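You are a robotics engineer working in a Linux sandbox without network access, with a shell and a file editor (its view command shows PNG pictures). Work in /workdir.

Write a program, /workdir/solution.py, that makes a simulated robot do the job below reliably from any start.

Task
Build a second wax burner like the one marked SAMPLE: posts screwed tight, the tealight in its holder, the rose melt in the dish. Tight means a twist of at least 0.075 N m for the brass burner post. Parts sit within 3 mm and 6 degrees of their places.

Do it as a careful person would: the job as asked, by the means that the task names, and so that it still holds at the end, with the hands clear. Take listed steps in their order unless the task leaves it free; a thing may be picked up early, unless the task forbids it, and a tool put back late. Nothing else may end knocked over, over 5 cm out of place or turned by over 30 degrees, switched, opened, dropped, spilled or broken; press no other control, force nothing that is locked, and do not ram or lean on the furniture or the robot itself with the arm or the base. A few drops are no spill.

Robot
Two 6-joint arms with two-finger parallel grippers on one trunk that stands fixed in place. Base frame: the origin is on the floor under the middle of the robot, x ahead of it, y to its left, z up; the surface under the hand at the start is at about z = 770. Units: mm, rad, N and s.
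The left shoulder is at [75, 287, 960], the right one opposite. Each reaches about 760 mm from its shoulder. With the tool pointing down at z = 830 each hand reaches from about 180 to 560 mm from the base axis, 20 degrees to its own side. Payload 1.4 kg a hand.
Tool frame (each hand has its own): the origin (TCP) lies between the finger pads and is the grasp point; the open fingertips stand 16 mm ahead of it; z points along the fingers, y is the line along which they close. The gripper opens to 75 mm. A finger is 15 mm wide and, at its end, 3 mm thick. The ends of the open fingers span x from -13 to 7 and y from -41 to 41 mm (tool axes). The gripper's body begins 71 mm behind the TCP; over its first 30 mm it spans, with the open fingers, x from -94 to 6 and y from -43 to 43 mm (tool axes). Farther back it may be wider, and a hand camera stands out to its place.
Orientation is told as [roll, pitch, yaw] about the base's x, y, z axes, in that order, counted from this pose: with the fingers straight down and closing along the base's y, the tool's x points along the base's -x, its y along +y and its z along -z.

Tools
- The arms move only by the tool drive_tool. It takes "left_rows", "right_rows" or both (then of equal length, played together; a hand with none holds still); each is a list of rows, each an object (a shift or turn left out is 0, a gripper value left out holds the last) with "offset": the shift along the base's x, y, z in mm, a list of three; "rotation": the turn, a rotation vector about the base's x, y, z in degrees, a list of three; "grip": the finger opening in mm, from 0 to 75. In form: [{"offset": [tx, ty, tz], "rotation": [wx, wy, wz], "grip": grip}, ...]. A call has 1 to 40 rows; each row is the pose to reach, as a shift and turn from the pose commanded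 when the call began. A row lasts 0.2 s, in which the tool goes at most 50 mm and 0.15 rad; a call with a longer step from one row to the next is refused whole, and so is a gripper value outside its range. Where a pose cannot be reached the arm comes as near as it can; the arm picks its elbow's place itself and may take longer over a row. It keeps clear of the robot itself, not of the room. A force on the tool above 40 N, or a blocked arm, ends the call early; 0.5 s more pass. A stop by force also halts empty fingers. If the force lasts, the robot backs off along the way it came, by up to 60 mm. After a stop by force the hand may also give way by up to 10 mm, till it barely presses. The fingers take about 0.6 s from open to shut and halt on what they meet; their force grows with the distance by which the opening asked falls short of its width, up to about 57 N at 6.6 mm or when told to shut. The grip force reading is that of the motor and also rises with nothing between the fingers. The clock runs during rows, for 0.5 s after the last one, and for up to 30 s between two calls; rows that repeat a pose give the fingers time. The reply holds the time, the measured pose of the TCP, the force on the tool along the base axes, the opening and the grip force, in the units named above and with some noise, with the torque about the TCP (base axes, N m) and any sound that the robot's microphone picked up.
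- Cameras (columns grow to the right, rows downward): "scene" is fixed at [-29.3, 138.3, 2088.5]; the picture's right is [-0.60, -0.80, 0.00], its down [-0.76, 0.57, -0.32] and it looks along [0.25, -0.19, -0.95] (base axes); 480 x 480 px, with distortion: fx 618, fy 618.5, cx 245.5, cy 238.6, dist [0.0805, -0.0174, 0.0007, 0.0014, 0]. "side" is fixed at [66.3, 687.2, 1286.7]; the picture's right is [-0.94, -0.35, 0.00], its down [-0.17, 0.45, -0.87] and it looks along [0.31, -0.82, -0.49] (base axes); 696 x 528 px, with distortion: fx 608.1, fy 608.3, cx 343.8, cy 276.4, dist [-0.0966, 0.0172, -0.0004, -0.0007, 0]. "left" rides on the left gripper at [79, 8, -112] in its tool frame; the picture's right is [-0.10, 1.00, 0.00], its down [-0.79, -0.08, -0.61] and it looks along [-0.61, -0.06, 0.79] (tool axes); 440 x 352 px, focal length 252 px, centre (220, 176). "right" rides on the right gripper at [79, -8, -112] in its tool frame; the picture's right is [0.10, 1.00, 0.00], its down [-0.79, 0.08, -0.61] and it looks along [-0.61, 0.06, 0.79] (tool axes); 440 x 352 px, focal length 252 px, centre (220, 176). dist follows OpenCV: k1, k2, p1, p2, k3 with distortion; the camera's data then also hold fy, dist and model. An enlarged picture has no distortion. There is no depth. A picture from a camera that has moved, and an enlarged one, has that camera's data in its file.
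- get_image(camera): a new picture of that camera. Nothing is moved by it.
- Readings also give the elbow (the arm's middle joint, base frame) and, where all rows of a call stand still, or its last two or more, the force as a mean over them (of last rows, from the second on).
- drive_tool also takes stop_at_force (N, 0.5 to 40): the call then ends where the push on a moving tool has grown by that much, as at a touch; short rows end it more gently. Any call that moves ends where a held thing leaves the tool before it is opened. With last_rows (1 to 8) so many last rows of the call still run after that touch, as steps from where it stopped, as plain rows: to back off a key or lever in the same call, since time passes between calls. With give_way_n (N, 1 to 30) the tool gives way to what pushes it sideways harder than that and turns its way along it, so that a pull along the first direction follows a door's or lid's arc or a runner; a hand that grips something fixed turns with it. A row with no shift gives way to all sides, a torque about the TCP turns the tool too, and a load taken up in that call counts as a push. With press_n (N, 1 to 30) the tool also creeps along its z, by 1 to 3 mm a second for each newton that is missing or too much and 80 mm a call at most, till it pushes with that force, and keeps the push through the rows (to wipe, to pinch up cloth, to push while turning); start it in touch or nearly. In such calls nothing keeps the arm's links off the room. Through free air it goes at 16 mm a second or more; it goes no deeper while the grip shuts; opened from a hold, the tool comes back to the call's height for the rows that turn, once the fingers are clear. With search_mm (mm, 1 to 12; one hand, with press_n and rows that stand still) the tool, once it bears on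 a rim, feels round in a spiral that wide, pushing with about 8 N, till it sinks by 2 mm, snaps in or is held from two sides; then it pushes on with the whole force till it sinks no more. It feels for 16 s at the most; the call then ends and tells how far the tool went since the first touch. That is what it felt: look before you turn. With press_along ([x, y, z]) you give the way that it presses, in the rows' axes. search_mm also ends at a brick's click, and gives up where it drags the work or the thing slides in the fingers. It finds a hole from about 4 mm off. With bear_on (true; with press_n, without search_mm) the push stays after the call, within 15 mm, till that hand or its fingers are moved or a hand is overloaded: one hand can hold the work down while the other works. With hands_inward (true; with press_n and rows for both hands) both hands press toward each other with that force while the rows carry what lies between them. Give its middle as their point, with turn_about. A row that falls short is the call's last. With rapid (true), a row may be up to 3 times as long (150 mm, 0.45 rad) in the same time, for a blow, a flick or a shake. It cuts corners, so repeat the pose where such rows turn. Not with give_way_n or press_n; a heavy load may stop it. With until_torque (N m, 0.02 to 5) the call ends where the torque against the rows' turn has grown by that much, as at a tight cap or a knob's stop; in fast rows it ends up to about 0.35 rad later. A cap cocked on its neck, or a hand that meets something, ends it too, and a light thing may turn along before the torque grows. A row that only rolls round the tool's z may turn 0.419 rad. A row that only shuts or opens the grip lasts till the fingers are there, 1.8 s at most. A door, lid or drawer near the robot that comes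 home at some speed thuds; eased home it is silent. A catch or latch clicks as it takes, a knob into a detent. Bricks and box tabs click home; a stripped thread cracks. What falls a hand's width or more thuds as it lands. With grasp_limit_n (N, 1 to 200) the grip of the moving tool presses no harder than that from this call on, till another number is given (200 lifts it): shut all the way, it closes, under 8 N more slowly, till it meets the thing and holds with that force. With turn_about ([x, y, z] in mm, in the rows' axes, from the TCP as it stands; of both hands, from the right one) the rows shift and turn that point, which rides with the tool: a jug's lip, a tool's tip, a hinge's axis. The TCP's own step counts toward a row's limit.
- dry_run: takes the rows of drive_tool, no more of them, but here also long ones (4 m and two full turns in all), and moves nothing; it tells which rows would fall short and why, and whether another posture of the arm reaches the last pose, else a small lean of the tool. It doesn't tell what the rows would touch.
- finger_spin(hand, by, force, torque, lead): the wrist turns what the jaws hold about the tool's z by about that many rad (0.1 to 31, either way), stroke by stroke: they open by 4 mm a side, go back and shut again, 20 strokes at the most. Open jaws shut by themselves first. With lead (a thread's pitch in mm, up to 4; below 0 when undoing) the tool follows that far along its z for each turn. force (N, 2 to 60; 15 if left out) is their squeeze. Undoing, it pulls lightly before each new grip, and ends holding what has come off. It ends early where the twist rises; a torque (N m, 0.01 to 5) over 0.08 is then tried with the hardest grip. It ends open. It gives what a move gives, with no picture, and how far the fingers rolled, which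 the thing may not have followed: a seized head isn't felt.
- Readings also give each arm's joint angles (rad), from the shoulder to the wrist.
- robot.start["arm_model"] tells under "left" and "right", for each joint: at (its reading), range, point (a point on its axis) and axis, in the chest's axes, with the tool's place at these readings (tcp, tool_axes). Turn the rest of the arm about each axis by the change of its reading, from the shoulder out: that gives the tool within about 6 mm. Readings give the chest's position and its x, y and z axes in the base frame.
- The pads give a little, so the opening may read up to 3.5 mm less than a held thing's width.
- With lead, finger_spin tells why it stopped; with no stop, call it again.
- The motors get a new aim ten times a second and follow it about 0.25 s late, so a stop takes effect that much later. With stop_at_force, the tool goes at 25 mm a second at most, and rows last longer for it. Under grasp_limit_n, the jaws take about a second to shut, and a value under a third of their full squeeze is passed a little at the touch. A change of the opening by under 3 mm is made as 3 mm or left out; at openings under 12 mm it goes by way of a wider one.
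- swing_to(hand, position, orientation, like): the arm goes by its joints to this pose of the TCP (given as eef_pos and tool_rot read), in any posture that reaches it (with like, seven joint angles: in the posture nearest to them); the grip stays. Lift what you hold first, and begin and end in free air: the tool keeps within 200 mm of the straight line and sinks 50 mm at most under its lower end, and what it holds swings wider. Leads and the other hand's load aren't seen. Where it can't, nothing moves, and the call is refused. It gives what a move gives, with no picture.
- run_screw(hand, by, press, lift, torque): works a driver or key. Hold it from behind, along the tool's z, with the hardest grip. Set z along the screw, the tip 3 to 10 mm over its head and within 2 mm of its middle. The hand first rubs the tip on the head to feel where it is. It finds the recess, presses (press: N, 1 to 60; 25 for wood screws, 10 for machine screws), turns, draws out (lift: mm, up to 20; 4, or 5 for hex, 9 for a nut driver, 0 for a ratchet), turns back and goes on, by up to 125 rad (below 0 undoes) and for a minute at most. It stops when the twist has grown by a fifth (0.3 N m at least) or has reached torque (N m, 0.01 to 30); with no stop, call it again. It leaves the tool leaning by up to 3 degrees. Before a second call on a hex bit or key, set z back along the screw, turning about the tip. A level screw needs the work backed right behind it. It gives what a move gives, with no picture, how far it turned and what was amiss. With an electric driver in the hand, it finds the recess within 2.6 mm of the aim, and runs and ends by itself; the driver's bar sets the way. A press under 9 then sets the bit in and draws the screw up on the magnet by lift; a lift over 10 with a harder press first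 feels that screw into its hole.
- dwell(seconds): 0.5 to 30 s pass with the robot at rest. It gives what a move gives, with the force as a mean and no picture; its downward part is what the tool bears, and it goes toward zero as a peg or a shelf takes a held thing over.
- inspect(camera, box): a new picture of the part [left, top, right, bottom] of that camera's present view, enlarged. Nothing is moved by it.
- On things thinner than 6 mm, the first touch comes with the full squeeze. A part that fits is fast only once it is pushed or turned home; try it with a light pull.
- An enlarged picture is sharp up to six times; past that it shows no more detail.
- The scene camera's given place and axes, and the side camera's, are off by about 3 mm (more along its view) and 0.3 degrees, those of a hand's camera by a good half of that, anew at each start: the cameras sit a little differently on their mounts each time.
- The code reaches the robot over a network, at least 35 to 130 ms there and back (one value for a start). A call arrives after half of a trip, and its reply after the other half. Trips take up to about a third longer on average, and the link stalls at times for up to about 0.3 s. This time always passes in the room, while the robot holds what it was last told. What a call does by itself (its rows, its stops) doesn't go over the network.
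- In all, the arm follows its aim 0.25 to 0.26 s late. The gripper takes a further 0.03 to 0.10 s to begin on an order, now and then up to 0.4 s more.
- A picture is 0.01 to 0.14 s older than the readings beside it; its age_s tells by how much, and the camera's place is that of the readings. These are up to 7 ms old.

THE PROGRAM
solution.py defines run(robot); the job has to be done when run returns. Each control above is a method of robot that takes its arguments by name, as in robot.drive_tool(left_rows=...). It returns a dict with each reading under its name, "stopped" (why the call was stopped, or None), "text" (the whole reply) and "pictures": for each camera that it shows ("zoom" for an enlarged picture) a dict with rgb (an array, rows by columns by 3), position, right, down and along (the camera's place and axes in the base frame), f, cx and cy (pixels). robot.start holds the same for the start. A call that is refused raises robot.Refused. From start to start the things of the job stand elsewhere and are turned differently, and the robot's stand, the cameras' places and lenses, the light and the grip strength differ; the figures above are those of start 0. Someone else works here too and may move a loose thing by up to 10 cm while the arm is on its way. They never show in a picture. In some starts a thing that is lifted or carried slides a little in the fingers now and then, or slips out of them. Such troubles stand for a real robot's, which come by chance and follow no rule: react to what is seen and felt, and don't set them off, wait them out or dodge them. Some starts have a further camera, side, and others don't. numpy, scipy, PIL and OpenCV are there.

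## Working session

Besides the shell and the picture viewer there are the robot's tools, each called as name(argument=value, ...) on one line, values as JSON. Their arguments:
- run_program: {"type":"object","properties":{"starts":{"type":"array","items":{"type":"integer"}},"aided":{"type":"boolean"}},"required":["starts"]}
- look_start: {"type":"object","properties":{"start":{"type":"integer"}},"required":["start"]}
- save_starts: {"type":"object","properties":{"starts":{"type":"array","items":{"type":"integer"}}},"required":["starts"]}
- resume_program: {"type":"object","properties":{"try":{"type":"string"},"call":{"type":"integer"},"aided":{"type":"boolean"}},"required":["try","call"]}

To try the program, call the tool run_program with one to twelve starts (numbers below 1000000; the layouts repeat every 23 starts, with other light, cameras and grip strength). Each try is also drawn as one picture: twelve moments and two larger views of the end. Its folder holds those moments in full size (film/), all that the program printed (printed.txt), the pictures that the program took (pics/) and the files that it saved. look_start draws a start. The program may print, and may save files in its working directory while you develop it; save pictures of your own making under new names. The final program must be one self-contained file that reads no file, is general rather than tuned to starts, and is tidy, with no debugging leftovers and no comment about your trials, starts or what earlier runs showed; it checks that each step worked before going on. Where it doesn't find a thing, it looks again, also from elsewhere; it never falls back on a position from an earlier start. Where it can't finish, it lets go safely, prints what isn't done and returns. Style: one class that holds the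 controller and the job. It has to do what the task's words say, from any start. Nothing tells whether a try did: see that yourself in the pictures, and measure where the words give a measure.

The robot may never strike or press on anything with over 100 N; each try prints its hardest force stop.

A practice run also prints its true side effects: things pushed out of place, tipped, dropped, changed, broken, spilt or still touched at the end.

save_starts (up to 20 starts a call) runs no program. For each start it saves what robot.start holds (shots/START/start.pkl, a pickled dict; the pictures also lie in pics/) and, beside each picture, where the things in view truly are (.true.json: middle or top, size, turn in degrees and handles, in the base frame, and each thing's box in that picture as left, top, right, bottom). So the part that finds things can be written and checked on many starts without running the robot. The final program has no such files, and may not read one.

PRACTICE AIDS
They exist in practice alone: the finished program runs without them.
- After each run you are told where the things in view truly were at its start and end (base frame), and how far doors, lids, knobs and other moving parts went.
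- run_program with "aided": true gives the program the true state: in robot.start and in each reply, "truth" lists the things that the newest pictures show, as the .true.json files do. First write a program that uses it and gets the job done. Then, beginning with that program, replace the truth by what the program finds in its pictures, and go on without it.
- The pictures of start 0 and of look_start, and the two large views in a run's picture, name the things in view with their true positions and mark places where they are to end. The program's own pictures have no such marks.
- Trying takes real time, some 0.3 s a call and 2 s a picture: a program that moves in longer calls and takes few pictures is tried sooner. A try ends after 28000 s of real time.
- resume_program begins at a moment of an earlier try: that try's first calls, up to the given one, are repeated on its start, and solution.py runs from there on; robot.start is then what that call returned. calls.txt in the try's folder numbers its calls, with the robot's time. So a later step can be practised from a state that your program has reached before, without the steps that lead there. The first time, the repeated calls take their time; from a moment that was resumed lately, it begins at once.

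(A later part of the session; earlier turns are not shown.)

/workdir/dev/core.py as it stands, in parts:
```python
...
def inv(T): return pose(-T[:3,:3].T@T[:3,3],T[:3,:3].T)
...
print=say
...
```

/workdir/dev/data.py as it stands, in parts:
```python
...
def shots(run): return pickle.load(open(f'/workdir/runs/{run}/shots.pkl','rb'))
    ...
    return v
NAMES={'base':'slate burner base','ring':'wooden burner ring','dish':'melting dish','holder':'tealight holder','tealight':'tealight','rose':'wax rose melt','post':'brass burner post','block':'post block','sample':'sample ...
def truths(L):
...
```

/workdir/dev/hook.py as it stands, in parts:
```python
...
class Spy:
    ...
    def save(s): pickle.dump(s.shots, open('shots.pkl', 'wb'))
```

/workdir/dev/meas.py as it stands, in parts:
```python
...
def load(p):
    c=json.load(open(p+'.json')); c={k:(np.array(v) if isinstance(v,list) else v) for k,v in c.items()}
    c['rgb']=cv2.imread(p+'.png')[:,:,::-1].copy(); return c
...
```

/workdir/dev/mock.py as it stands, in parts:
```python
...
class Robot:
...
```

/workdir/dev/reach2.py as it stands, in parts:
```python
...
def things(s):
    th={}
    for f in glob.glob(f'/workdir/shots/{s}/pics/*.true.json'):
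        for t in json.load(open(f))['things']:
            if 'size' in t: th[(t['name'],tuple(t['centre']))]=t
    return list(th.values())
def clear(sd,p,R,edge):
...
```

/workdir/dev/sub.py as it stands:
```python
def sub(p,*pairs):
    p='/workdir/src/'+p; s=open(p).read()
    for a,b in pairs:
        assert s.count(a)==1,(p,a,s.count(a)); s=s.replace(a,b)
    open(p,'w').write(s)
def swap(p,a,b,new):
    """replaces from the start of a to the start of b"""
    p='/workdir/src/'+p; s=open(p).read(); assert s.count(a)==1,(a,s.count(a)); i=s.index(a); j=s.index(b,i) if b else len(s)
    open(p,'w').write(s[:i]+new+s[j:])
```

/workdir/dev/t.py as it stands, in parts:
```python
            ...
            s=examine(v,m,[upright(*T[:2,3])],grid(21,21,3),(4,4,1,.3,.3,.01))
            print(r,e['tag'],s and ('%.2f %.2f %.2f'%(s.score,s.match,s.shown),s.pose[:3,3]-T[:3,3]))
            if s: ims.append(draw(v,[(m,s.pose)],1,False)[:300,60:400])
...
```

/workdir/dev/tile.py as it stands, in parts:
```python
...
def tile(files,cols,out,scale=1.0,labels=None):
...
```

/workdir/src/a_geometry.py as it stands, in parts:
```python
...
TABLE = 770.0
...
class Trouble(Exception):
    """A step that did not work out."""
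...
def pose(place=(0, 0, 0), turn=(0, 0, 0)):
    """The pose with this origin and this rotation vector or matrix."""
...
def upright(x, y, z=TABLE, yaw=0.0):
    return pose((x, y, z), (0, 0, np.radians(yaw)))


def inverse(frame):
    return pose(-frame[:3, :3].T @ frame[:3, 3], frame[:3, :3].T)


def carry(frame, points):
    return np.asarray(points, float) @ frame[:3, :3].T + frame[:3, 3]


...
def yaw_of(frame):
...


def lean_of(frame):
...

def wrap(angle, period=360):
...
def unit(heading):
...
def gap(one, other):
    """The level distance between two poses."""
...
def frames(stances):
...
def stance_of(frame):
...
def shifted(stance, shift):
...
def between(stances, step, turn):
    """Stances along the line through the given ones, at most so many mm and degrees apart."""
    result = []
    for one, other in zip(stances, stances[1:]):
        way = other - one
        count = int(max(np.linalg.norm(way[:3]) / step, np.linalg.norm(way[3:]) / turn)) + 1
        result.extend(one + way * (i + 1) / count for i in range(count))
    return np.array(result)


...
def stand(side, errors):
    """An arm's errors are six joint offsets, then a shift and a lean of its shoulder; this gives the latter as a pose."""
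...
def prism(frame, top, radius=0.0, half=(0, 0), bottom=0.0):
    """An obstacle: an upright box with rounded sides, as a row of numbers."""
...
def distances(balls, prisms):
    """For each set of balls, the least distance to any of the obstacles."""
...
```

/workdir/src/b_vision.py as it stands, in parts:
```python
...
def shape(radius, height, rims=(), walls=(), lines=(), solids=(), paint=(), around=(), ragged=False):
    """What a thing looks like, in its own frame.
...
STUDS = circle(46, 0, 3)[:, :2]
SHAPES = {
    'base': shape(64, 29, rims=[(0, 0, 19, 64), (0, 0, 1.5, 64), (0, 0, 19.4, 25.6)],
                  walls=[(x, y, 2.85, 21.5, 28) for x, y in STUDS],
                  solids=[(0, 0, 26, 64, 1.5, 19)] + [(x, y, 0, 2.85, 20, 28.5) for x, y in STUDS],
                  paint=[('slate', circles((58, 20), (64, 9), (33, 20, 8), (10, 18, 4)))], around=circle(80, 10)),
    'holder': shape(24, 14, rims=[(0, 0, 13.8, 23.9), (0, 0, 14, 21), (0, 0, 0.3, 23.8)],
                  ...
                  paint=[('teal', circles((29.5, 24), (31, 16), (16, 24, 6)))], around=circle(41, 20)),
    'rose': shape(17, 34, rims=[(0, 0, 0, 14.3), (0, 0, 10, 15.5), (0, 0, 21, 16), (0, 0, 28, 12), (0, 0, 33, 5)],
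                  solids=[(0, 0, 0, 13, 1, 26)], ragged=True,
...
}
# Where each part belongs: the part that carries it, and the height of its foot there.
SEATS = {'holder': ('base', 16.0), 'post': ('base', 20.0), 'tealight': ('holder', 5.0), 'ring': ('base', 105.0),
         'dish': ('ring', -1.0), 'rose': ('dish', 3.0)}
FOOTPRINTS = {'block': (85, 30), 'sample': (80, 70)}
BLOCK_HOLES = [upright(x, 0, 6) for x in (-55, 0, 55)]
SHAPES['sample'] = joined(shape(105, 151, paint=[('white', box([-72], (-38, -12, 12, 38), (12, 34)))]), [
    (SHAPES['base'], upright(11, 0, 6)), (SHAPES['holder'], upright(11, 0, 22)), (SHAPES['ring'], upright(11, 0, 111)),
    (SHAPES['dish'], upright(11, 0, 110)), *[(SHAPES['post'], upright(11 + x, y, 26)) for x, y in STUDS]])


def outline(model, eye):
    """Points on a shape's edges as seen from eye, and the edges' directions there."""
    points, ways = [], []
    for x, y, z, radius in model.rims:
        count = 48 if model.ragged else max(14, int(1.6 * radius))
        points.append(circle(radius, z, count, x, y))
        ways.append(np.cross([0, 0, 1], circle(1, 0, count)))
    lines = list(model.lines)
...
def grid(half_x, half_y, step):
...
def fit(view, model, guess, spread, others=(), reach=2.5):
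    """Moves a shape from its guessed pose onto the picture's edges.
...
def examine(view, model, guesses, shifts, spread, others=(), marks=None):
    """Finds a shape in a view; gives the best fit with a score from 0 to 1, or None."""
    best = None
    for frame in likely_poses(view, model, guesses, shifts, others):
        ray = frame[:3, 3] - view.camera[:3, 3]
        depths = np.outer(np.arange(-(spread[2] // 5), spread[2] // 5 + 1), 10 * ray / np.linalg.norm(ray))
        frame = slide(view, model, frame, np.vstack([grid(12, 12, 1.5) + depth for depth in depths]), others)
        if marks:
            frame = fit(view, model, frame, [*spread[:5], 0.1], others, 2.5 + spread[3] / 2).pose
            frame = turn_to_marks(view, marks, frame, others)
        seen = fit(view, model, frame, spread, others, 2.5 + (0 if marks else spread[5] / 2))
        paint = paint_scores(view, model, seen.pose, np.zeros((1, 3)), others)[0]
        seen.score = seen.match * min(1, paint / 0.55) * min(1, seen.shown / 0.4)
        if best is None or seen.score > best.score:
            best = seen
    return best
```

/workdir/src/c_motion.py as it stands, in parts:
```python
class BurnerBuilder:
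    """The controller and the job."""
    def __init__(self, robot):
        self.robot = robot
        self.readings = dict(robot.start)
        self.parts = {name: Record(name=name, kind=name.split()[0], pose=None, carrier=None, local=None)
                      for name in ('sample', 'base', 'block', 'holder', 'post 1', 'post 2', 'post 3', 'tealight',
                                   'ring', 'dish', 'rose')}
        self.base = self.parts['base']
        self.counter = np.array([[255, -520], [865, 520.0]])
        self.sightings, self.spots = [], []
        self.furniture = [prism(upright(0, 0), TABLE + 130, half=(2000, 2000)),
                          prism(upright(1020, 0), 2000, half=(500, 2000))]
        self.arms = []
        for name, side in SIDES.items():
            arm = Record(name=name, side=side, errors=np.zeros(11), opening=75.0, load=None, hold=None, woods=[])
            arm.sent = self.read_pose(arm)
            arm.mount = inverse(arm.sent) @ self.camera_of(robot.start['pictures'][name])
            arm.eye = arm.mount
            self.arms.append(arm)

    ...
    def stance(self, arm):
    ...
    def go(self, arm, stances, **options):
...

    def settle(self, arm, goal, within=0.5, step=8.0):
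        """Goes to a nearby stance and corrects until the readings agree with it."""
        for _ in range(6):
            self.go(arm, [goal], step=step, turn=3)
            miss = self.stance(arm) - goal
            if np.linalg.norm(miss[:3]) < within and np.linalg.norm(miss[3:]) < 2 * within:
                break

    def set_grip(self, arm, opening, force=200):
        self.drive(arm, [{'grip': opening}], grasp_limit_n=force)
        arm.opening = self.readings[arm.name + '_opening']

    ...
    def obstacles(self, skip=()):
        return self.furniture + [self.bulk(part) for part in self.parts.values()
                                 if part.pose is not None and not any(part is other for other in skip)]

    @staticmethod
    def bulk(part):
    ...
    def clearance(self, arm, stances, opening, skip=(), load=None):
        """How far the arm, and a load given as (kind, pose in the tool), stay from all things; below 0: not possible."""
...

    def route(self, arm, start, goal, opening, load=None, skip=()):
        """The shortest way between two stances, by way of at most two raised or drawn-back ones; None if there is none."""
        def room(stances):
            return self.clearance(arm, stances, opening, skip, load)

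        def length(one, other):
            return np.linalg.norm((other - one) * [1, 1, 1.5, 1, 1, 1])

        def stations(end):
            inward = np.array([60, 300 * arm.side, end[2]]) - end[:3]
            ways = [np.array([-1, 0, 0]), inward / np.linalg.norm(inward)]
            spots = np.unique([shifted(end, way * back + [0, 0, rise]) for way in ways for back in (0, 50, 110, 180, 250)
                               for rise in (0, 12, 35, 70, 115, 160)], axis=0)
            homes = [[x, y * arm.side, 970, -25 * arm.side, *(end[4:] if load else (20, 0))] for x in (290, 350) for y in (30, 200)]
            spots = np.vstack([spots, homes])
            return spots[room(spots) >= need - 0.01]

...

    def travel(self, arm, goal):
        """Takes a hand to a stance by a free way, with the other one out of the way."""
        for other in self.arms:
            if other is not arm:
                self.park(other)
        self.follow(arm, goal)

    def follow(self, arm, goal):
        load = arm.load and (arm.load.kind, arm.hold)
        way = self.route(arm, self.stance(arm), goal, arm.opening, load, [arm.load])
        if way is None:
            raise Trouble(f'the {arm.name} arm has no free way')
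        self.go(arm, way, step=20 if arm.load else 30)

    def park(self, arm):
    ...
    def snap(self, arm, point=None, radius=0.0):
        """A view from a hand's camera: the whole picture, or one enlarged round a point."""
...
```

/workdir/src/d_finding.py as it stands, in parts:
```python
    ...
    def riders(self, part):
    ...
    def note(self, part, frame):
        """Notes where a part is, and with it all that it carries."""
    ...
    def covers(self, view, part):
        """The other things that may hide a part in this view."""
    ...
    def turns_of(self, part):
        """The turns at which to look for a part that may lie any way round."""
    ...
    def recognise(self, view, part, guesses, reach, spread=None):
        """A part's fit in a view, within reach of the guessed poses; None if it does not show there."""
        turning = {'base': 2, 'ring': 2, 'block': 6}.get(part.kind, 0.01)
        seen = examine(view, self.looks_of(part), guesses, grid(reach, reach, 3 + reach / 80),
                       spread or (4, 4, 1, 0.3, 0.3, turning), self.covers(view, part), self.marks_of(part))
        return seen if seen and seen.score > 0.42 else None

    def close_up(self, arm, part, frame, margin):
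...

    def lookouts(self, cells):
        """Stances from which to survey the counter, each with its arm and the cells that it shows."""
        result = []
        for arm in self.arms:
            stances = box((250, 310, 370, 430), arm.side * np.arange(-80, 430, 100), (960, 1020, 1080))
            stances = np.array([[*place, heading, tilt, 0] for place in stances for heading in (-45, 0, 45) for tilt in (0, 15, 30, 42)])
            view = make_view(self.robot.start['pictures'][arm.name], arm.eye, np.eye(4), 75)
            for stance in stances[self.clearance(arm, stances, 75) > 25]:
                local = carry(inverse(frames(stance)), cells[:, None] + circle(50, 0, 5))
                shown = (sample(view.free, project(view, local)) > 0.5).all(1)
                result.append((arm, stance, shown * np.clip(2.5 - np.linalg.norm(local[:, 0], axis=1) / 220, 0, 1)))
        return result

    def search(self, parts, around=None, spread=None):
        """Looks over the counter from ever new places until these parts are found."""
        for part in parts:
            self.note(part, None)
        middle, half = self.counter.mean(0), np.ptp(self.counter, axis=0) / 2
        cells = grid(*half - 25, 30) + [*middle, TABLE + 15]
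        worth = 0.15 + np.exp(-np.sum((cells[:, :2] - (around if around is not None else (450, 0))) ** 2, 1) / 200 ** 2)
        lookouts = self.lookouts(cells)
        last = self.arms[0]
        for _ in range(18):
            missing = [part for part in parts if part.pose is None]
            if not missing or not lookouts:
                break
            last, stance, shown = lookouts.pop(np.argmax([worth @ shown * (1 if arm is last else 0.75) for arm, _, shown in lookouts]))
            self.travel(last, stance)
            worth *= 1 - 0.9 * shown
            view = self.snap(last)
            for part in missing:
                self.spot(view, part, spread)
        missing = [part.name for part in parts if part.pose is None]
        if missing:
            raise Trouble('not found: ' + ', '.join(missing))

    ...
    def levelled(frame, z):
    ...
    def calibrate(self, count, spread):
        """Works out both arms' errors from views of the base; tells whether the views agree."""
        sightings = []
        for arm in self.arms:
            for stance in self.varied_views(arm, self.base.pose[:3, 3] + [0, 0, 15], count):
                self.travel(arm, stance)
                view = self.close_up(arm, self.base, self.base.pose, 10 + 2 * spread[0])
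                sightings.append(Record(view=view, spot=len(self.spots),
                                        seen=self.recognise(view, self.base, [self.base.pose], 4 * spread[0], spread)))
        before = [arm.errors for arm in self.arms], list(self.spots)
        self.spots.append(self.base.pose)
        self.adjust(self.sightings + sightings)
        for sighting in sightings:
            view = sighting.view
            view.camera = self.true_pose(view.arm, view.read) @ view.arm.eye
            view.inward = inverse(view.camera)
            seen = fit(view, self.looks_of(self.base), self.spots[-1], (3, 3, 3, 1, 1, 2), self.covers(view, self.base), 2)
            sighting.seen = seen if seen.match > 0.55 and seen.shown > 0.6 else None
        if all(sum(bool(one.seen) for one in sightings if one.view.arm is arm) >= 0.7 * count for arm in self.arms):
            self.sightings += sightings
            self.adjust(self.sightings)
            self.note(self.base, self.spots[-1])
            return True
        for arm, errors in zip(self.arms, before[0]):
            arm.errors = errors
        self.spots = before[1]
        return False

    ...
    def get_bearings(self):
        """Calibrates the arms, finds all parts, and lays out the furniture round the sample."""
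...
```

View /workdir/dev/t.png

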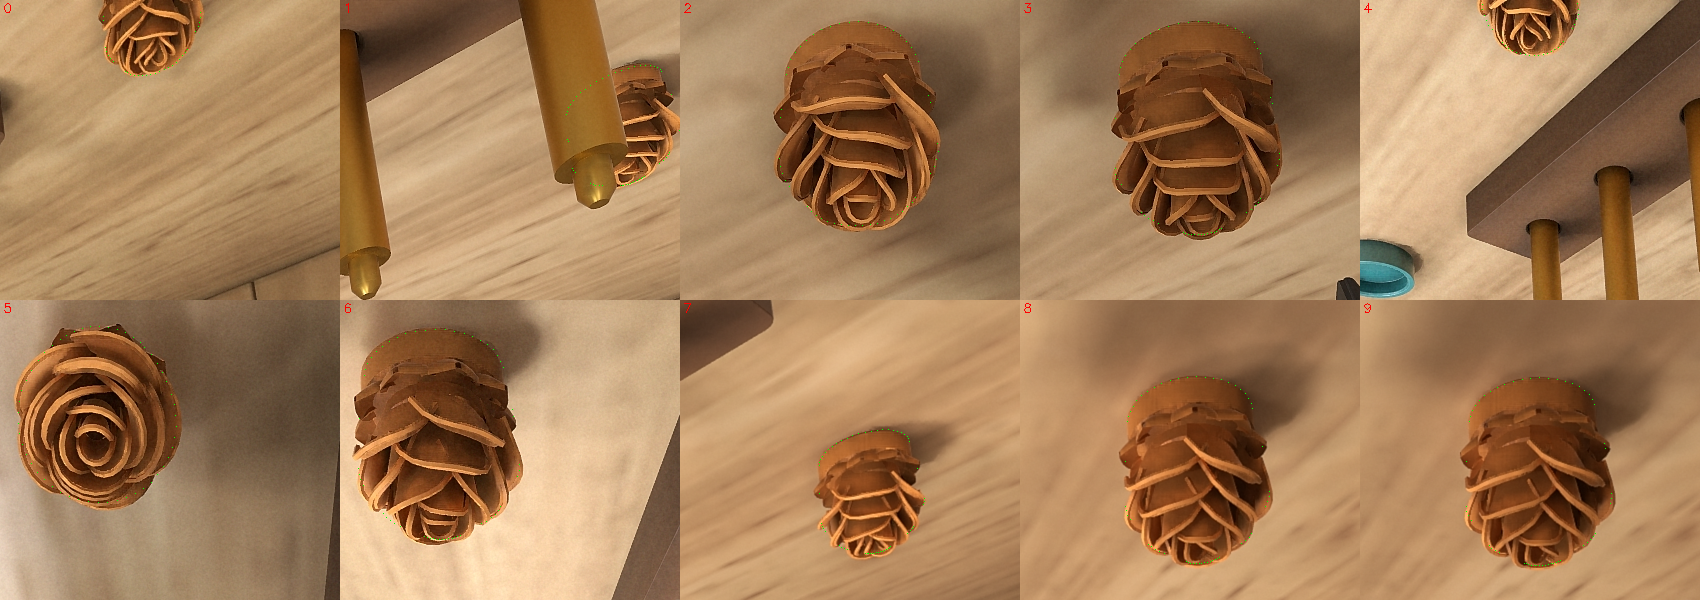

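```bash
cd /workdir/dev && python3 - <<'E'
from sub import *
sub('b_vision.py',("rims=[(0, 0, 0, 14.3), (0, 0, 10, 15.5), (0, 0, 21, 16), (0, 0, 28, 12), (0, 0, 33, 5)]","rims=[(0, 0, 0, 14.5), (0, 0, 10, 15.8), (0, 0, 21, 16.4), (0, 0, 28, 13.2), (0, 0, 33.5, 6)]"),
("paint / 0.55","paint / 0.45"),
("""# Where each part belongs: the part that carries it, and the height of its foot there.
SEATS = {'holder': ('base', 16.0), 'post': ('base', 20.0), 'tealight': ('holder', 5.0), 'ring': ('base', 105.0),
         'dish': ('ring', -1.0), 'rose': ('dish', 3.0)}
""","""# Where each part belongs: the part that carries it, and the height of its foot there.
SEATS = {'holder': ('base', 16.0), 'post': ('base', 20.0), 'tealight': ('holder', 5.0), 'ring': ('base', 105.0),
         'dish': ('ring', -1.0), 'rose': ('dish', 3.0)}
THREAD, PITCH = 4.0, 1.0
# How each part is handled. opening: of the fingers before they take it; width: between them; force: their squeeze;
# heights: above its foot, where they may take it; tilts: of the hand; stages: the heights above its seat at
# which the hand looks and corrects on the way down; drop: the one at which it lets go. The first choices are the best.
HANDLING = {kind: Record(**dict(zip(('opening', 'width', 'force', 'heights', 'tilts', 'stages', 'drop'), values)))
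            for kind, values in {
                'holder': (68, 48, 18, (7.5,), (20, 10, 30, 0, 40), (40, 10), -0.5),
                'post': (36, 15, 30, (60, 78, 42), (20, 10, 30, 0, 40, 50), (35, 14), THREAD - 1),
                'tealight': (58, 38, 6, (10.5,), (3, 15, 28, 40), (112, 50, 15), 1.0),
                'ring': (50, 32.5, 25, (3.7,), (20, 10, 30, 0, 40), (38, 16), -0.5),
                'dish': (75, 62, 18, (16,), (20, 10, 30, 0, 40), (40, 14), 0.0),
                'rose': (54, 31, 6, (14,), (15, 5, 25, 35), (45, 12), 0.0),
                'stud': (24, 5.7, 57, (3.5,), (30, 20, 40, 10), (), 0.0)}.items()}
"""))
sub('c_motion.py',("""        self.furniture = [prism(upright(0, 0), TABLE + 130, half=(2000, 2000)),
                          prism(upright(1020, 0), 2000, half=(500, 2000))]
""","""        self.furniture = {'anything low': prism(upright(0, 0), TABLE + 130, half=(2000, 2000)),
                          'anything far': prism(upright(1020, 0), 2000, half=(500, 2000))}
"""),
("""        return self.furniture + [self.bulk(part) for part in self.parts.values()
                                 if part.pose is not None and not any(part is other for other in skip)]
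""","""        known = {part.name: self.bulk(part) for part in self.parts.values() if part.pose is not None}
        return [one for name, one in {**self.furniture, **known}.items() if name not in skip]
"""),
("pose=None, carrier=None, local=None)","pose=None, carrier=None, local=None, done=False)"),
("def route(self, arm, start, goal, opening, load=None, skip=()):","def route(self, arm, start, goal, opening, load=None):"),
("self.clearance(arm, stances, opening, skip, load)","self.clearance(arm, stances, opening, (), load)"),
("goal, arm.opening, load, [arm.load])","goal, arm.opening, load)"),
("            return np.linalg.norm((other - one) * [1, 1, 1.5, 1, 1, 1])\n","""            way = other - one
            return np.linalg.norm(way * [1, 1, 1.5, 1, 1, 1]) + np.linalg.norm(way[:2]) * max(0, TABLE + 75 - min(one[2], other[2])) / 40
"""),
("ways = [np.array([-1, 0, 0]), inward / np.linalg.norm(inward)]","ways = [unit(180), -unit(end[3]), inward / np.linalg.norm(inward)]"),
("""        \"\"\"Goes to a nearby stance and corrects until the readings agree with it.\"\"\"
        for _ in range(6):
""","""        \"\"\"Goes to a nearby stance and corrects until the readings agree with it; gives what is left.\"\"\"
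        for _ in range(tries):
"""),("within=0.5, step=8.0):","within=0.5, tries=6, step=8.0):"),
("""                break

    def set_grip""","""                break
        return miss

    def set_grip"""),
("""        for other in self.arms:
            if other is not arm:
                self.park(other)
        self.follow(arm, goal)
""","""        for other in self.arms:
            if other is not arm:
                self.park(other)
        if opening and opening < arm.opening - 3:
            self.set_grip(arm, opening)
        self.follow(arm, goal)
        if opening and opening > arm.opening + 3:
            self.set_grip(arm, opening)
"""),("def travel(self, arm, goal):","def travel(self, arm, goal, opening=None):"))
swap('d_finding.py',"        self.furniture = [\n",None,"""        self.furniture = {
            'counter': prism(upright(x, y), TABLE - 0.5, half=(2000, 2000), bottom=-1000),
            'back wall': prism(upright(x + 575, y), 2000, half=(500, 2000)),
            'shelf': prism(upright(x + 398, y), 2000, half=(500, 2000), bottom=TABLE + 311),
            'side panel': prism(upright(x + 360, y + 660), 2000, half=(500, 30)),
            'jug': prism(upright(x - 218, y - 353), TABLE + 125, 75),
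            'things beyond the jug': prism(upright(x, y - 680), TABLE + 300, half=(400, 250))}
""")
sub('d_finding.py',("            self.travel(last, stance)\n","            self.travel(last, stance, None if last.load else 75)\n"),
("                self.travel(arm, stance)\n                view = self.close_up(arm, self.base","                self.travel(arm, stance, 75)\n                view = self.close_up(arm, self.base"),
("    def lookouts(",'''    def locate(self, arm, part, guesses=None):
        """Measures a part's place anew from where the hand is, looking wider if it has been moved; gives the view or None."""
        guess = self.levelled(part.pose, part.pose[2, 3])
        view = self.close_up(arm, part, guess, 35 if guesses else 12)
        seen = self.recognise(view, part, guesses or [guess], 9)
        if not seen and part.carrier is None:
            turned = [guess @ upright(0, 0, 0, wrap(turn)) for turn in self.turns_of(part)]
            wide = self.recognise(self.snap(arm), part, turned, 120)
            view = wide and self.close_up(arm, part, wide.pose, 12)
            seen = wide and self.recognise(view, part, [wide.pose], 9)
        if not seen:
            return None
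        self.note(part, seen.pose)
        return view

    def keep_sight(self, arm, part, guesses=None):
        """Like locate, but a part that does not show counts as lost."""
        view = self.locate(arm, part, guesses)
        if view is None:
            self.lost.append(part)
            raise Trouble(f'the {part.name} is not where it was')
        return view

    def lookouts('''),
("(4, 4, 1, 0.3, 0.3, turning)","(4, 4, 1.5, 0.3, 0.3, turning)"))
sub('c_motion.py',("        self.sightings, self.spots = [], []\n","        self.sightings, self.spots, self.lost = [], [], []\n"))
E
cat > ../src/e_planning.py <<'E'

    # ------------------------------------------------------------ planning

    @staticmethod
    def hold_of(kind, tilt, height, side=0):
        """A part's pose in the tool's frame when the hand takes it upright at heading 0."""
        tool = frames([0, 0, 0, 0, tilt, 0])
        pinch = (0, 0, 2) if kind == 'post' else (min(4, 0.15 * tilt), 0, 15)
        tool[:3, 3] = [0, 43.7 * side, height] - tool[:3, :3] @ pinch
        return inverse(tool)

    def holds(self, kind):
        """The ways to hold a part, and a small cost for each."""
        handling = HANDLING[kind]
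        choices = list(product(handling.tilts, handling.heights, (1, -1) if kind == 'ring' else (0,)))
        return (np.array([self.hold_of(kind, *choice) for choice in choices]),
                np.array([0.6 * handling.tilts.index(tilt) + handling.heights.index(height) for tilt, height, _ in choices]))

    @staticmethod
    def stances_at(frame, turns, holds):
        """The hand's stances at a part's pose, for each hold and each turn about the part's axis."""
        tools = frame @ np.array([upright(0, 0, 0, turn) for turn in turns]) @ np.linalg.inv(holds)[:, None]
        return np.array([[stance_of(tool) for tool in row] for row in tools])

    def least_room(self, arm, stances, shifts, opening, skip):
        """For each stance the least clearance over some shifts of it, counted up to ROOMY."""
        room = np.full(stances.shape[:-1], ROOMY)
        for shift in shifts:
            able = room >= CRAMPED
            if able.any():
                moved = stances + np.concatenate([np.broadcast_to(shift, (*room.shape, 3)), np.zeros((*room.shape, 3))], -1)
                room[able] = np.minimum(room[able], self.clearance(arm, moved[able], opening, skip))
        return room

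    @staticmethod
    def merit(arm, stances, room):
        """How good stances are: roomy, and facing away from the shoulder."""
        ahead = np.degrees(np.arctan2(stances[..., 1] - 300 * arm.side, stances[..., 0] - 60))
        return np.where(room >= CRAMPED, room - np.abs(wrap(stances[..., 3] - ahead)) / 40, -np.inf)

    def approaches(self, arm, stances, opening, part):
        """For each grasping stance, the merit of the best way to it, and that way as the shift to its start."""
        skip = {'counter', part.name, part.carrier and part.carrier.name}
        there = self.least_room(arm, stances, [(0, 0, 0), (0, 0, LIFT.get(part.kind, 12))], opening, skip)
        able = there >= CRAMPED
        merits, ways = np.full(there.shape, -np.inf), np.zeros((*there.shape, 3))
        for cost, (back, rise) in enumerate(((0, 48), (0, 80), (35, 38), (60, 60), (60, 14), (105, 14))):
            way = [0, 0, rise] - back * unit(stances[able][:, 3])
            room = np.minimum(self.least_room(arm, stances[able], [way / 3, way * 2 / 3], opening, skip),
                              self.least_room(arm, stances[able], [way], opening, {'counter'}))
            merit = self.merit(arm, stances[able], np.minimum(room, there[able])) - 0.7 * cost
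            ways[able] = np.where((merit > merits[able])[:, None], way, ways[able])
            merits[able] = np.maximum(merit, merits[able])
        return merits, ways

    def descents(self, arm, stances, kind, seat):
        """For each stance at which a part is let go, the merit of the straight way down to it."""
        handling = HANDLING[kind]
        skip, carrier = {'counter'}, seat.carrier
        while carrier:
            skip.add(carrier.name)
            carrier = carrier.carrier
        rises = np.linspace(handling.drop, self.stages(kind, seat)[0], 5)
        room = self.least_room(arm, stances, [(0, 0, rise) for rise in rises], handling.width + RELEASE, skip)
        return self.merit(arm, stances, room)

    @staticmethod
    def stages(kind, seat):
        return HANDLING[kind].stages if seat.carrier else (30, 8)

    @staticmethod
    def place_of(seat):
        """A seat is a pose on a carrier, or on the counter if it has none."""
        return seat.carrier.pose @ seat.local if seat.carrier else seat.local

    def plan_transfer(self, part, seat, start=None):
        """The best arm, hold, turn and approach with which to take a part and put it in its seat; None if there is none."""
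        holds, costs = self.holds(part.kind)
        start = part.pose if start is None else start
        own, part.pose, best = part.pose, start, None
        picks = self.stances_at(self.levelled(start, start[2, 3]), TURNS, holds)
        puts = self.stances_at(self.place_of(seat), TURNS, holds)
        for arm in self.arms:
            part.pose = None
            put = self.descents(arm, puts, part.kind, seat)
            part.pose = start
            if part.kind == 'ring' and seat.carrier:
                put = np.tile(put.reshape(len(holds), 3, -1).max(1), 3)
            else:
                put = put.max(1, keepdims=True)
            if np.isfinite(put.max()):
                pick, ways = self.approaches(arm, picks, HANDLING[part.kind].opening, part)
                merits = pick + put - costs[:, None]
                hold, turn = np.unravel_index(np.argmax(merits), merits.shape)
                if merits[hold, turn] > (best.merit if best else -np.inf):
                    best = Record(arm=arm, hold=holds[hold], turn=TURNS[turn], way=ways[hold, turn], merit=merits[hold, turn])
        part.pose = own
        return best

    def free_seats(self, part, near):
        """Seats on the bare counter, away from all things and from the base's way; the nearest to some poses first."""
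        radius = SHAPES[part.kind].radius
        low, high = self.counter[0] + radius + 25, self.counter[1] - [190, 120]
        spots = grid(*(high - low) / 2 - 10, 20) + [*(low + high) / 2, TABLE + 5]
        way = [prism(pose(place), TABLE + 100, 90) for place in np.linspace(self.base.pose[:3, 3], self.work[:3, 3], 9)]
        spots = spots[distances(np.c_[spots, np.full(len(spots), radius)][:, None], self.obstacles({'counter', part.name}) + way) > 45]
        chosen = []
        for spot in sorted(spots, key=lambda spot: sum(np.sum((spot - frame[:3, 3]) ** 2) for frame in near)):
            if all(np.linalg.norm(spot - other) > 45 for other in chosen):
                chosen.append(spot)
        return [Record(carrier=None, local=upright(*spot[:2])) for spot in chosen[:14]]

    def blockers(self, spot):
        """The things that are too near to a spot for working on the base there, or that lie on its way to it."""
        way = np.linspace(self.base.pose[:3, 3], spot, 12) + [0, 0, 5]
        balls = np.c_[way, np.r_[50, np.full(10, 70), 100]][None]
        return [part for part in self.parts.values() if part is not self.base and part.carrier is None
                and part.pose is not None and distances(balls, [self.bulk(part)])[0] < 0]

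    def choose_work_spot(self):
        """A place for the base where a hand can go straight down between the posts, whichever way they stand."""
        spots = grid(80, 240, 20) + [self.counter[0, 0] + 160, 20, TABLE]
        spots = np.vstack([spots, [*self.base.pose[:2, 3], TABLE]])
        skip = set(self.parts) - {'sample'} | {'counter'}

        def room(arm, tilt, rises):
            stances = np.array([[[*spot, heading, tilt, 0] for heading in range(-180, 180, 20)] for spot in spots])
            return self.least_room(arm, stances, [(0, 0, rise) for rise in rises], 45, skip).clip(0)

        straight = np.max([room(arm, 3, (45, 100, 160)) for arm in self.arms], 0).reshape(-1, 3, 6).max(1).min(1)
        slanted = np.min([room(arm, 25, (40, 110, 190)).max(1) for arm in self.arms], 0)
        apart = np.linalg.norm(spots[:, None] - spots, axis=2)
        nearby = np.exp(-(apart / 30) ** 2)
        costs = (10 * (ROOMY - straight) + nearby @ (ROOMY - straight) * 20 / nearby.sum(1) + 3 * (ROOMY - slanted)
                 + 0.15 * apart[-1] + 15 * (apart[-1] > 0))
        for number, spot in enumerate(spots):
            costs[number] += sum(400 if part.kind in FOOTPRINTS else 25 for part in self.blockers(spot))
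            costs[number] += sum(max(0, 150 - gap(pose(spot), post.pose)) for post in self.riders(self.parts['block']))
        return upright(*spots[np.argmin(costs), :2])

    def plan_drag(self, shift):
        """The best grasp of a stud by which to pull the base along a shift."""
        holds, costs = self.holds('stud')
        best = Record(merit=-np.inf)
        for arm, (x, y) in product(self.arms, STUDS):
            local = upright(x, y, SEATS['post'][1])
            stances = self.stances_at(self.base.pose @ local, TURNS, holds)
            merits, ways = self.approaches(arm, stances, HANDLING['stud'].opening, self.base)
            room = self.least_room(arm, stances, [shift / 3, shift * 2 / 3, shift, shift + [0, 0, 30]], 20, {'counter', 'base'})
            leading = self.base.pose[:2, :2] @ (x, y) @ shift[:2] / np.linalg.norm(shift) / 46
            merits += self.merit(arm, stances, room) - costs[:, None] + 20 * leading
            hold, turn = np.unravel_index(np.argmax(merits), merits.shape)
            if merits[hold, turn] > best.merit:
                best = Record(arm=arm, hold=holds[hold] @ inverse(local @ upright(0, 0, 0, TURNS[turn])), turn=0,
                              way=ways[hold, turn], merit=merits[hold, turn])
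        if not np.isfinite(best.merit):
            raise Trouble('no hand can draw the base forward')
        return best

    def plan_strokes(self, post):
        """The arm, hold and approach that allow the longest clockwise stroke round a post."""
        holds = np.array([self.hold_of('post', tilt, 74) for tilt in (12, 22, 2, 32, 42)])
        stances = self.stances_at(self.levelled(post.pose, post.pose[2, 3]), TURNS, holds)
        best = Record(merit=-np.inf)
        for arm in self.arms:
            starts, ways = self.approaches(arm, stances, HANDLING['post'].opening, post)
            room = self.least_room(arm, stances, [(0, 0, 0), (0, 0, 30)], HANDLING['post'].opening, {post.name, 'base'})
            for steps in range(4, 15):
                swept = np.array([np.roll(self.merit(arm, stances, room), step, 1) for step in range(steps + 1)])
                merits = starts / 2 + swept.min(0) + 0.9 * steps - np.arange(len(holds))[:, None]
                hold, turn = np.unravel_index(np.argmax(merits), merits.shape)
                if merits[hold, turn] > best.merit:
                    best = Record(arm=arm, hold=holds[hold], turn=TURNS[turn], way=ways[hold, turn], stroke=10 * steps,
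                                  merit=merits[hold, turn])
        if not np.isfinite(best.merit):
            raise Trouble(f'no hand can turn {post.name}')
        return best
E
cat > ../src/f_job.py <<'E'

    # ------------------------------------------------------------ handling

    def stance_on(self, frame, turn, hold):
        return self.stances_at(frame, [turn], hold[None])[0, 0]

    def sight(self, arm, part):
        """Measures a part that is about to be taken, after the thing that it stands in."""
        guide = part.carrier or part
        view = self.keep_sight(arm, guide)
        if part is not guide:
            seen = fit(view, SHAPES[part.kind], part.pose, (1.5, 1.5, 0.5, 0.5, 0.5, 0.01), self.covers(view, part), 3)
            if seen.match > 0.5:
                part.pose, part.local = seen.pose, inverse(guide.pose) @ seen.pose
        return view

    def reach(self, part, planner, opening):
        """Brings open fingers round a part by a plan, which is made anew if the part has been moved; gives the plan."""
        def grasp():
            return self.stance_on(self.levelled(part.pose, part.pose[2, 3]), plan.turn, plan.hold)

        for _ in range(4):
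            plan = planner()
            if plan is None:
                raise Trouble(f'no hand can bring the {part.name} to its place')
            planned = grasp()
            self.travel(plan.arm, shifted(planned, plan.way), opening)
            for share in (0.4, 0):
                self.sight(plan.arm, part)
                if np.linalg.norm(grasp() - planned) > 8:
                    self.go(plan.arm, [shifted(planned, plan.way)], step=12)
                    break
                self.settle(plan.arm, shifted(grasp(), share * plan.way), 0.6 + share)
            else:
                return plan
        raise Trouble(f'the {part.name} does not stay in its place')

    def clasp(self, arm, kind):
        handling = HANDLING[kind]
        self.set_grip(arm, 0, handling.force)
        if not -4.5 < arm.opening - handling.width < 3.5:
            self.set_grip(arm, handling.opening)
            raise Trouble(f'the fingers did not close on the {kind}')

    def pick(self, part, seat):
        plan = self.reach(part, lambda: self.plan_transfer(part, seat), HANDLING[part.kind].opening)
        arm = plan.arm
        self.clasp(arm, part.kind)
        arm.load, arm.hold = part, plan.hold @ upright(0, 0, 0, -plan.turn if part.kind == 'ring' else 0)
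        part.pose = part.carrier = None
        self.settle(arm, shifted(self.stance(arm), (0, 0, LIFT.get(part.kind, 12))), 1.5, step=5)
        self.measure_hold(arm)

    def measure_hold(self, arm):
        """Looks how a part lies in the fingers."""
        part = arm.load
        view = self.close_up(arm, part, self.tool(arm) @ arm.hold, 8)
        spread = {'ring': (2, 2, 2, 2, 2, 2), 'rose': (2, 0.7, 0.7, 0.3, 1.5, 0.01)}.get(part.kind, (2, 0.7, 2, 0.5, 2.5, 0.01))
        seen = fit(view, SHAPES[part.kind], view.tool @ arm.hold, spread, self.covers(view, part), 3)
        if seen.match < 0.4:
            raise Trouble(f'the {part.name} does not show in the fingers')
        arm.hold = inverse(view.tool) @ seen.pose

    def put(self, arm, seat):
        """Lowers the part in a hand into a seat, lets go, and lifts the hand clear."""
        part, handling = arm.load, HANDLING[arm.load.kind]
        turns = TURNS[::12] if part.kind == 'ring' and seat.carrier else TURNS
        merits = self.descents(arm, self.stances_at(self.place_of(seat), turns, arm.hold[None]), part.kind, seat)[0]
        if not np.isfinite(merits.max()):
            raise Trouble(f'the {part.name} cannot be put down as it is held')
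        turn, stages = turns[np.argmax(merits)], self.stages(part.kind, seat)

        def above(height):
            return shifted(self.stance_on(self.place_of(seat), turn, arm.hold), (0, 0, height))

        self.travel(arm, above(stages[0]))
        for height in stages:
            planned = above(height)
            self.settle(arm, planned, 1.0)
            if seat.carrier:
                self.keep_sight(arm, self.guide_of(seat))
            self.measure_hold(arm)
            if np.linalg.norm((above(height) - planned)[:3]) > 12:
                raise Trouble(f'the place for the {part.name} has shifted')
            self.settle(arm, above(height), 0.4 if height == stages[-1] else 1.0)
        drop = handling.drop if seat.carrier or part.kind != 'post' else 0
        self.settle(arm, above((stages[-1] + drop) / 2), 0.4, 3, 3)
        if self.settle(arm, above(drop + 2), 0.6, 3, 2)[2] > 2:
            self.go(arm, [above(stages[0])], step=8)
            raise Trouble(f'the {part.name} does not go into its place')
        self.go(arm, [above(drop)], step=1, in_touch=True)
        self.set_grip(arm, handling.width + RELEASE)
        arm.load = None
        part.carrier, part.local = seat.carrier, seat.local
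        self.note(part, self.place_of(seat))
        self.settle(arm, above(drop + 4), 1.0, 2, 3)
        self.go(arm, [above(stages[0])], step=8)

    @staticmethod
    def guide_of(seat):
        """The large part by which a seat is measured."""
        return seat.carrier if seat.carrier.kind in ('base', 'ring') else seat.carrier.carrier

    def bring(self, part, seat):
        """Takes a part to a seat, by way of a spot on the counter if no single hold will do; gives the arm that put it."""
        arm = next((arm for arm in self.arms if arm.load is part), None)
        if arm is None:
            if self.plan_transfer(part, seat) is None:
                self.set_aside(part, [part.pose, self.place_of(seat)], seat)
            self.pick(part, seat)
            arm = next(arm for arm in self.arms if arm.load is part)
        self.put(arm, seat)
        return arm

    def set_aside(self, part, near, onward=None):
        for seat in self.free_seats(part, near):
            if (onward is None or self.plan_transfer(part, onward, seat.local)) and self.plan_transfer(part, seat):
                self.bring(part, seat)
                return
        raise Trouble(f'there is no free spot for the {part.name}')

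    def measure_seat(self, arm, part):
        """Looks how a part sits on its carrier; gives its pose in the frame of its seat, or None if it is not there."""
        view = self.keep_sight(arm, self.guide_of(part))
        spread = {'ring': (2, 2, 2, 2, 2, 2), 'post': (0.3, 0.3, 3, 1, 1, 0.01), 'rose': (2, 2, 0.7, 1, 1, 0.01)}
        seen = fit(view, SHAPES[part.kind], part.pose, spread.get(part.kind, (2, 2, 1.5, 2, 2, 0.01)), self.covers(view, part), 4)
        return inverse(part.pose) @ seen.pose if seen.match > 0.45 else None

    # ------------------------------------------------------------ the steps of the job

    def draw_base_forward(self):
        """Pulls the base by a stud to a spot clear of the shelf, after taking things out of its way."""
        self.work = self.choose_work_spot()
        for part in self.blockers(self.work[:3, 3]):
            if part.kind not in FOOTPRINTS:
                self.set_aside(part, [part.pose])
        for _ in range(4):
            if gap(self.work, self.base.pose) < 10:
                return
            plan = self.reach(self.base, lambda: self.plan_drag((self.work - self.base.pose)[:3, 3] * [1, 1, 0]),
                              HANDLING['stud'].opening)
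            arm, shift = plan.arm, (self.work - self.base.pose)[:3, 3] * [1, 1, 0]
            self.clasp(arm, 'stud')
            start, origin = self.stance(arm), self.base.pose
            try:
                for share in np.linspace(0, 1, int(np.linalg.norm(shift) / 40) + 2)[1:]:
                    self.go(arm, [shifted(start, share * shift)], step=5)
            finally:
                self.note(self.base, pose((self.stance(arm) - start)[:3] * [1, 1, 0]) @ origin)
                self.set_grip(arm, HANDLING['stud'].opening)
            self.go(arm, [shifted(self.stance(arm), (0, 0, 30))], step=8)
            self.keep_sight(arm, self.base)
        raise Trouble('the base does not follow the hand')

    def install(self, part):
        """Puts a part in its place and checks that it sits there."""
        carrier, height = SEATS[part.kind]
        arm = self.bring(part, Record(carrier=self.parts[carrier], local=upright(0, 0, height)))
        off = self.measure_seat(arm, part)
        if off is None:
            self.lost.append(part)
            raise Trouble(f'the {part.name} does not show in its place')
        part.local = part.local @ off
        self.note(part, part.carrier.pose @ part.local)
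        if np.hypot(*off[:2, 3]) > 2.4 or abs(off[2, 3]) > 2 or lean_of(off) > 3.5:
            raise Trouble(f'the {part.name} does not sit right')
        part.local = self.levelled(part.local, height)

    def mount_post(self, stud):
        """Stands a post on a stud, unless one is there, and screws it tight."""
        seat = Record(carrier=self.base, local=upright(*stud, SEATS['post'][1]))
        posts = [part for part in self.parts.values() if part.kind == 'post' and not part.done]
        post = next((post for post in posts if post.carrier is self.base), None)
        if post is None:
            held = [arm.load for arm in self.arms if arm.load]
            plans = [(self.plan_transfer(post, seat), post) for post in posts if not held]
            post = held[0] if held else max(plans, key=lambda pair: pair[0].merit if pair[0] else -np.inf)[1]
            self.bring(post, seat)
        self.screw(post)
        post.done = True

    def screw(self, post):
        """Turns a post down until the base turns along with it, which takes well over the twist asked for."""
        handling = HANDLING['post']
        plan = self.reach(post, lambda: self.plan_strokes(post), handling.opening)
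        arm = plan.arm
        foot = self.levelled(post.local, SEATS['post'][1])
        heading = yaw_of(post.pose) + plan.turn

        def arc(start, end):
            centre = upright(*(self.base.pose @ foot)[:3, 3] + [0, 0, left], heading)
            return self.stances_at(centre, np.linspace(-start, -end, int(abs(end - start) / 10) + 2), plan.hold[None])[0]

        def rise():
            post.local = foot
            self.note(self.base, self.base.pose)
            off = self.measure_seat(arm, post)
            if off is None:
                self.lost.append(post)
                raise Trouble(f'{post.name} does not stand on its stud')
            return off[2, 3]

        for _ in range(int(360 * (THREAD / PITCH + 3) / plan.stroke)):
            left = rise()
            self.settle(arm, arc(0, 0)[0], 0.7)
            self.clasp(arm, 'post')
            marks = np.linspace(0, plan.stroke, 2 if left > 1.5 else int(plan.stroke / 36) + 2)
            for start, end in zip(marks, marks[1:]):
                before, axis = self.base.pose, self.base.pose @ foot
                self.go(arm, arc(start, end)[1:], turn=8, in_touch=True)
                if left <= 1.5:
                    self.keep_sight(arm, self.base, [axis @ upright(0, 0, 0, -turn) @ inverse(foot) for turn in range(0, 41, 8)])
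                    if wrap(yaw_of(before) - yaw_of(self.base.pose), 120) > 5:
                        self.set_grip(arm, handling.opening)
                        self.go(arm, [shifted(self.stance(arm), (0, 0, 30))], step=8)
                        if rise() > 1:
                            raise Trouble(f'{post.name} is tight before it is down')
                        return
            self.set_grip(arm, handling.opening)
            self.go(arm, arc(plan.stroke, 0), turn=8)
        raise Trouble(f'{post.name} does not get tight')

    def persist(self, step, *arguments):
        """Does a step; after trouble it takes stock and tries again."""
        for remaining in range(4, -1, -1):
            try:
                self.take_stock()
                return step(*arguments)
            except (Trouble, self.robot.Refused):
                if not remaining:
                    raise

    def take_stock(self):
        """Notes what has left the fingers, and looks for all that is lost."""
        for arm in self.arms:
            arm.opening = self.readings[arm.name + '_opening']
            if arm.load and arm.opening < HANDLING[arm.load.kind].width - 6:
                self.lost.append(arm.load)
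                arm.load = None
        while self.lost:
            part = self.lost[0]
            around = None if part.pose is None else part.pose[:2, 3]
            part.carrier = None
            self.search([part], around)
            self.lost.pop(0)

    def build(self):
        self.get_bearings()
        self.persist(self.draw_base_forward)
        self.calibrate(8, (4, 4, 4, 1, 1, 2))
        self.persist(self.install, self.parts['holder'])
        for stud in STUDS:
            self.persist(self.mount_post, stud)
        for name in ('tealight', 'ring', 'dish', 'rose'):
            self.persist(self.install, self.parts[name])
        for arm in self.arms:
            self.park(arm)


def run(robot):
    BurnerBuilder(robot).build()
E
python3 - <<'E'
from sub import *
sub('b_vision.py',("FOOTPRINTS = {","""LIFT = {'post': 24}
RELEASE = 9
TURNS = np.arange(0, 360, 10)
CRAMPED, ROOMY = 3.0, 16.0
FOOTPRINTS = {"""))
E
./mk
cat > plantest.py <<'E'
from data import *
import mock,time
from reach2 import things
def setup(n):
    j=BurnerBuilder(mock.Robot(n)); T=things(n)
    for t in T:
        for k,nm in NAMES.items():
            if t['name']==nm and k!='post': j.parts[k].pose=upright(*t['centre'][:2],770,t['yaw']+(90 if k in('base','ring','sample') else 0))
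    miss=[n for n,p in j.parts.items() if p.pose is None and p.kind!='post']
    for i,h in enumerate(BLOCK_HOLES,1): p=j.parts[f'post {i}']; p.carrier,p.local=j.parts['block'],h
    j.find_camera_mount=lambda a:None; j.search=lambda *a,**k:None; j.calibrate=lambda *a:True
    if miss: return j,miss
    j.note(j.parts['block'],j.parts['block'].pose); j.get_bearings(); return j,miss
if __name__=='__main__':
  for n in map(int,sys.argv[1:]):
    t0=time.time(); j,miss=setup(n)
    if miss: print(n,'missing',miss); continue
    j.work=j.choose_work_spot(); B=j.blockers(j.work[:3,3]); out=f'{n:2d} {j.base.pose[:2,3].astype(int)}>{j.work[:2,3].astype(int)} '
    def tr(p,seat,tag=''):
        global out
        pl=j.plan_transfer(p,seat)
        if pl is None: out+=f'{p.name}:NONE '; return False
        s=j.stance_on(p.pose,pl.turn,pl.hold); out+=f'{tag}{p.name[:2]}:{pl.arm.name[0]}{s[4]:.0f}/{pl.merit:.0f} '
        p.carrier,p.local=seat.carrier,seat.local; j.note(p,j.place_of(seat)); return True
    j.bring=lambda p,s: tr(p,s,'~')
    try:
        for p in B:
            if p.kind in FOOTPRINTS: out+=f'[{p.name} blocks] '
            else: j.set_aside(p,[p.pose])
        sh=(j.work-j.base.pose)[:3,3]
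        if np.linalg.norm(sh)>10: pl=j.plan_drag(sh); out+=f'drag:{pl.arm.name[0]}/{pl.merit:.0f} '; j.note(j.base,pose(sh)@j.base.pose)
        def inst(name):
            p=j.parts[name]; seat=Record(carrier=j.parts[SEATS[name][0]],local=upright(0,0,SEATS[name][1]))
            if j.plan_transfer(p,seat) is None: j.set_aside(p,[p.pose,j.place_of(seat)],seat)
            tr(p,seat)
        inst('holder')
        for stud in STUDS:
            seat=Record(carrier=j.base,local=upright(*stud,20)); posts=j.riders(j.parts['block'])
            p=max([(j.plan_transfer(p,seat),p) for p in posts],key=lambda a:a[0].merit if a[0] else -99)[1]
            if tr(p,seat): pl=j.plan_strokes(p); out+=f'({pl.arm.name[0]}{pl.stroke}) '
        for name in('tealight','ring','dish','rose'): inst(name)
    except Trouble as e: out+=str(e)
    print(out,'%.0fs'%(time.time()-t0),flush=True)
E
export OMP_NUM_THREADS=1; (python3 plantest.py 0 1 2 3 > o1.txt 2>&1 & python3 plantest.py 13 14 22 12 > o2.txt 2>&1; wait); cat o1.txt o2.txt
```

```text
1452 solution.py
 0 [434 -13]>[355 -80] drag:r/52 ho:r20/32 po:l50/27 (l140) po:r50/25 (l140) po:r50/24 (r140) te:r3/20 ri:r20/31 di:l30/29 ro:l15/32  9s
1 missing ['sample']
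 2 [528 -26]>[355 -40] ~te:l15/31 drag:l/52 ho:l20/32 po:l20/31 (r140) po:l20/31 (r140) po:l20/30 (r140) te:l3/19 ri:r20/31 di:l30/29 ro:l35/27  12s
 3 [405   9]>[335  20] drag:l/51 ho:l30/29 po:l30/30 (l140) po:l30/30 (l140) po:l30/30 (l140) te:r3/21 ri:r20/31 di:r30/28 ro:l15/30  10s
13 missing ['sample']
14 [ 587 -173]>[ 355 -100] ~ho:l20/32 ~di:r20/32 drag:r/42 ho:l20/32 po:r40/29 (r140) po:l40/29 (l140) po:l40/29 (r140) te:r3/21 ri:r20/31 di:r30/28 ro:r25/31  10s
22 [409  25]>[355  40] ~te:l3/32 drag:r/46 ho:r20/32 po:l30/30 (l140) po:l30/30 (l140) po:l30/30 (l140) te:l3/21 ri:r20/31 di:r30/28 ro:l15/32  12s
12 [406  24]>[335  20] ~ho:l20/31 drag:r/43 ho:l30/31 po:l50/25 (l140) po:l50/24 (r140) po:l50/23 (l140) te:r3/20 ri:r20/31 di:l30/28 ro:l15/32  9s
```

```bash
cd /workdir/dev && cat > job.py <<'E'
NAMES={'base':'slate burner base','ring':'wooden burner ring','dish':'melting dish','holder':'tealight holder','tealight':'tealight','rose':'wax rose melt','post':'brass burner post','block':'post block','sample':'sample wax burner'}
def brief(a):
    if isinstance(a,Record): return getattr(a,'name',None) or ('seat:'+(a.carrier.name if a.carrier else str(a.local[:2,3])) if hasattr(a,'local') else '')
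    return a if isinstance(a,str) else ''
def instrument(j,spy):
    def true_of(kind,P):
        T=[t for t in spy.truth or [] if t['name']==NAMES[kind]]
        if not T: return None
        t=min(T,key=lambda t:np.linalg.norm(P[:2,3]-t['centre'][:2])); m=carry(P,(0,0,SHAPES[kind].height/2))
        return (m-t['centre']).round(1)
    def wrap_(name,after=None,quiet=False):
        f=getattr(j,name)
        def g(*a,**k):
            if not quiet: say(spy.calls,'%.0fs'%j.readings['clock'],name,*[brief(x) for x in a])
            try: r=f(*a,**k)
            except (Trouble,j.robot.Refused) as e:
                if not getattr(e,'said',0): say(spy.calls,'!!!',name,repr(e)[:260]); e.said=1
                raise
            if after: after(r,*a)
            return r
        setattr(j,name,g)
    def tag(t,guess=None):
        spy.shots[-1]['tag']=t; spy.shots[-1]['guess']=guess
    def rec(r,view,part,guesses,*a):
        tag(part.kind,guesses[0]); spy.shots[-1]['seen']=r
        say('  .',spy.calls,view.arm.name[0],part.name,r and '%.2f %.2f %.2f'%(r.score,r.match,r.shown),r and true_of(part.kind,r.pose),r and '%.1f'%yaw_of(r.pose))
    def held(r,arm):
        tag('held '+arm.load.kind,arm.hold); H=arm.hold; P=j.tool(arm)@H
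        say('  h',spy.calls,arm.load.name,H[:3,3].round(1),'ax',H[:3,2].round(3),'m%.2f'%FIT[0].match,'lean %.1f'%lean_of(P),true_of(arm.load.kind,P),'open',j.readings[arm.name+'_opening'])
    def seat(r,arm,part): say('  s',spy.calls,part.name,None if r is None else (r[:3,3].round(1),'%.1f'%lean_of(r)),'m%.2f'%FIT[0].match)
    def reached(r,part,*a): say('  plan',r.arm.name,j.stance(r.arm).round(0),r.way.round(0),'%.0f'%r.merit,getattr(r,'stroke',''))
    def settled(r,arm,goal,*a): say('  ~',spy.calls,'z%.0f'%goal[2],r.round(1),j.readings[arm.name+'_force'])
    def errs(r,*a): say('  cal',r,*[(x.errors/np.r_[[np.radians(1)]*6,1,1,1,[np.radians(1)]*2]).round(1) for x in j.arms])
    for n in ('get_bearings','draw_base_forward','install','mount_post','screw','pick','put','set_aside','search'): wrap_(n)
    for n in ('persist','go','travel','take_stock'): wrap_(n,None,True)
    wrap_('calibrate',errs); wrap_('recognise',rec,True); wrap_('measure_hold',held,True); wrap_('measure_seat',seat,True); wrap_('reach',reached,True); wrap_('settle',settled,True)
    wrap_('clasp',lambda r,arm,kind:say('  clasp',spy.calls,kind,arm.opening),True)
FIT=[None]; fit_=fit
def fit(*a,**k): FIT[0]=fit_(*a,**k); return FIT[0]
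def run(robot):
    spy=Spy(robot); j=spy.job=BurnerBuilder(spy); instrument(j,spy)
    try: j.build(); say('END',j.readings['clock'])
    except Exception: say(traceback.format_exc())
    spy.save()
E
./mk job
```

```text
1518 solution.py
```

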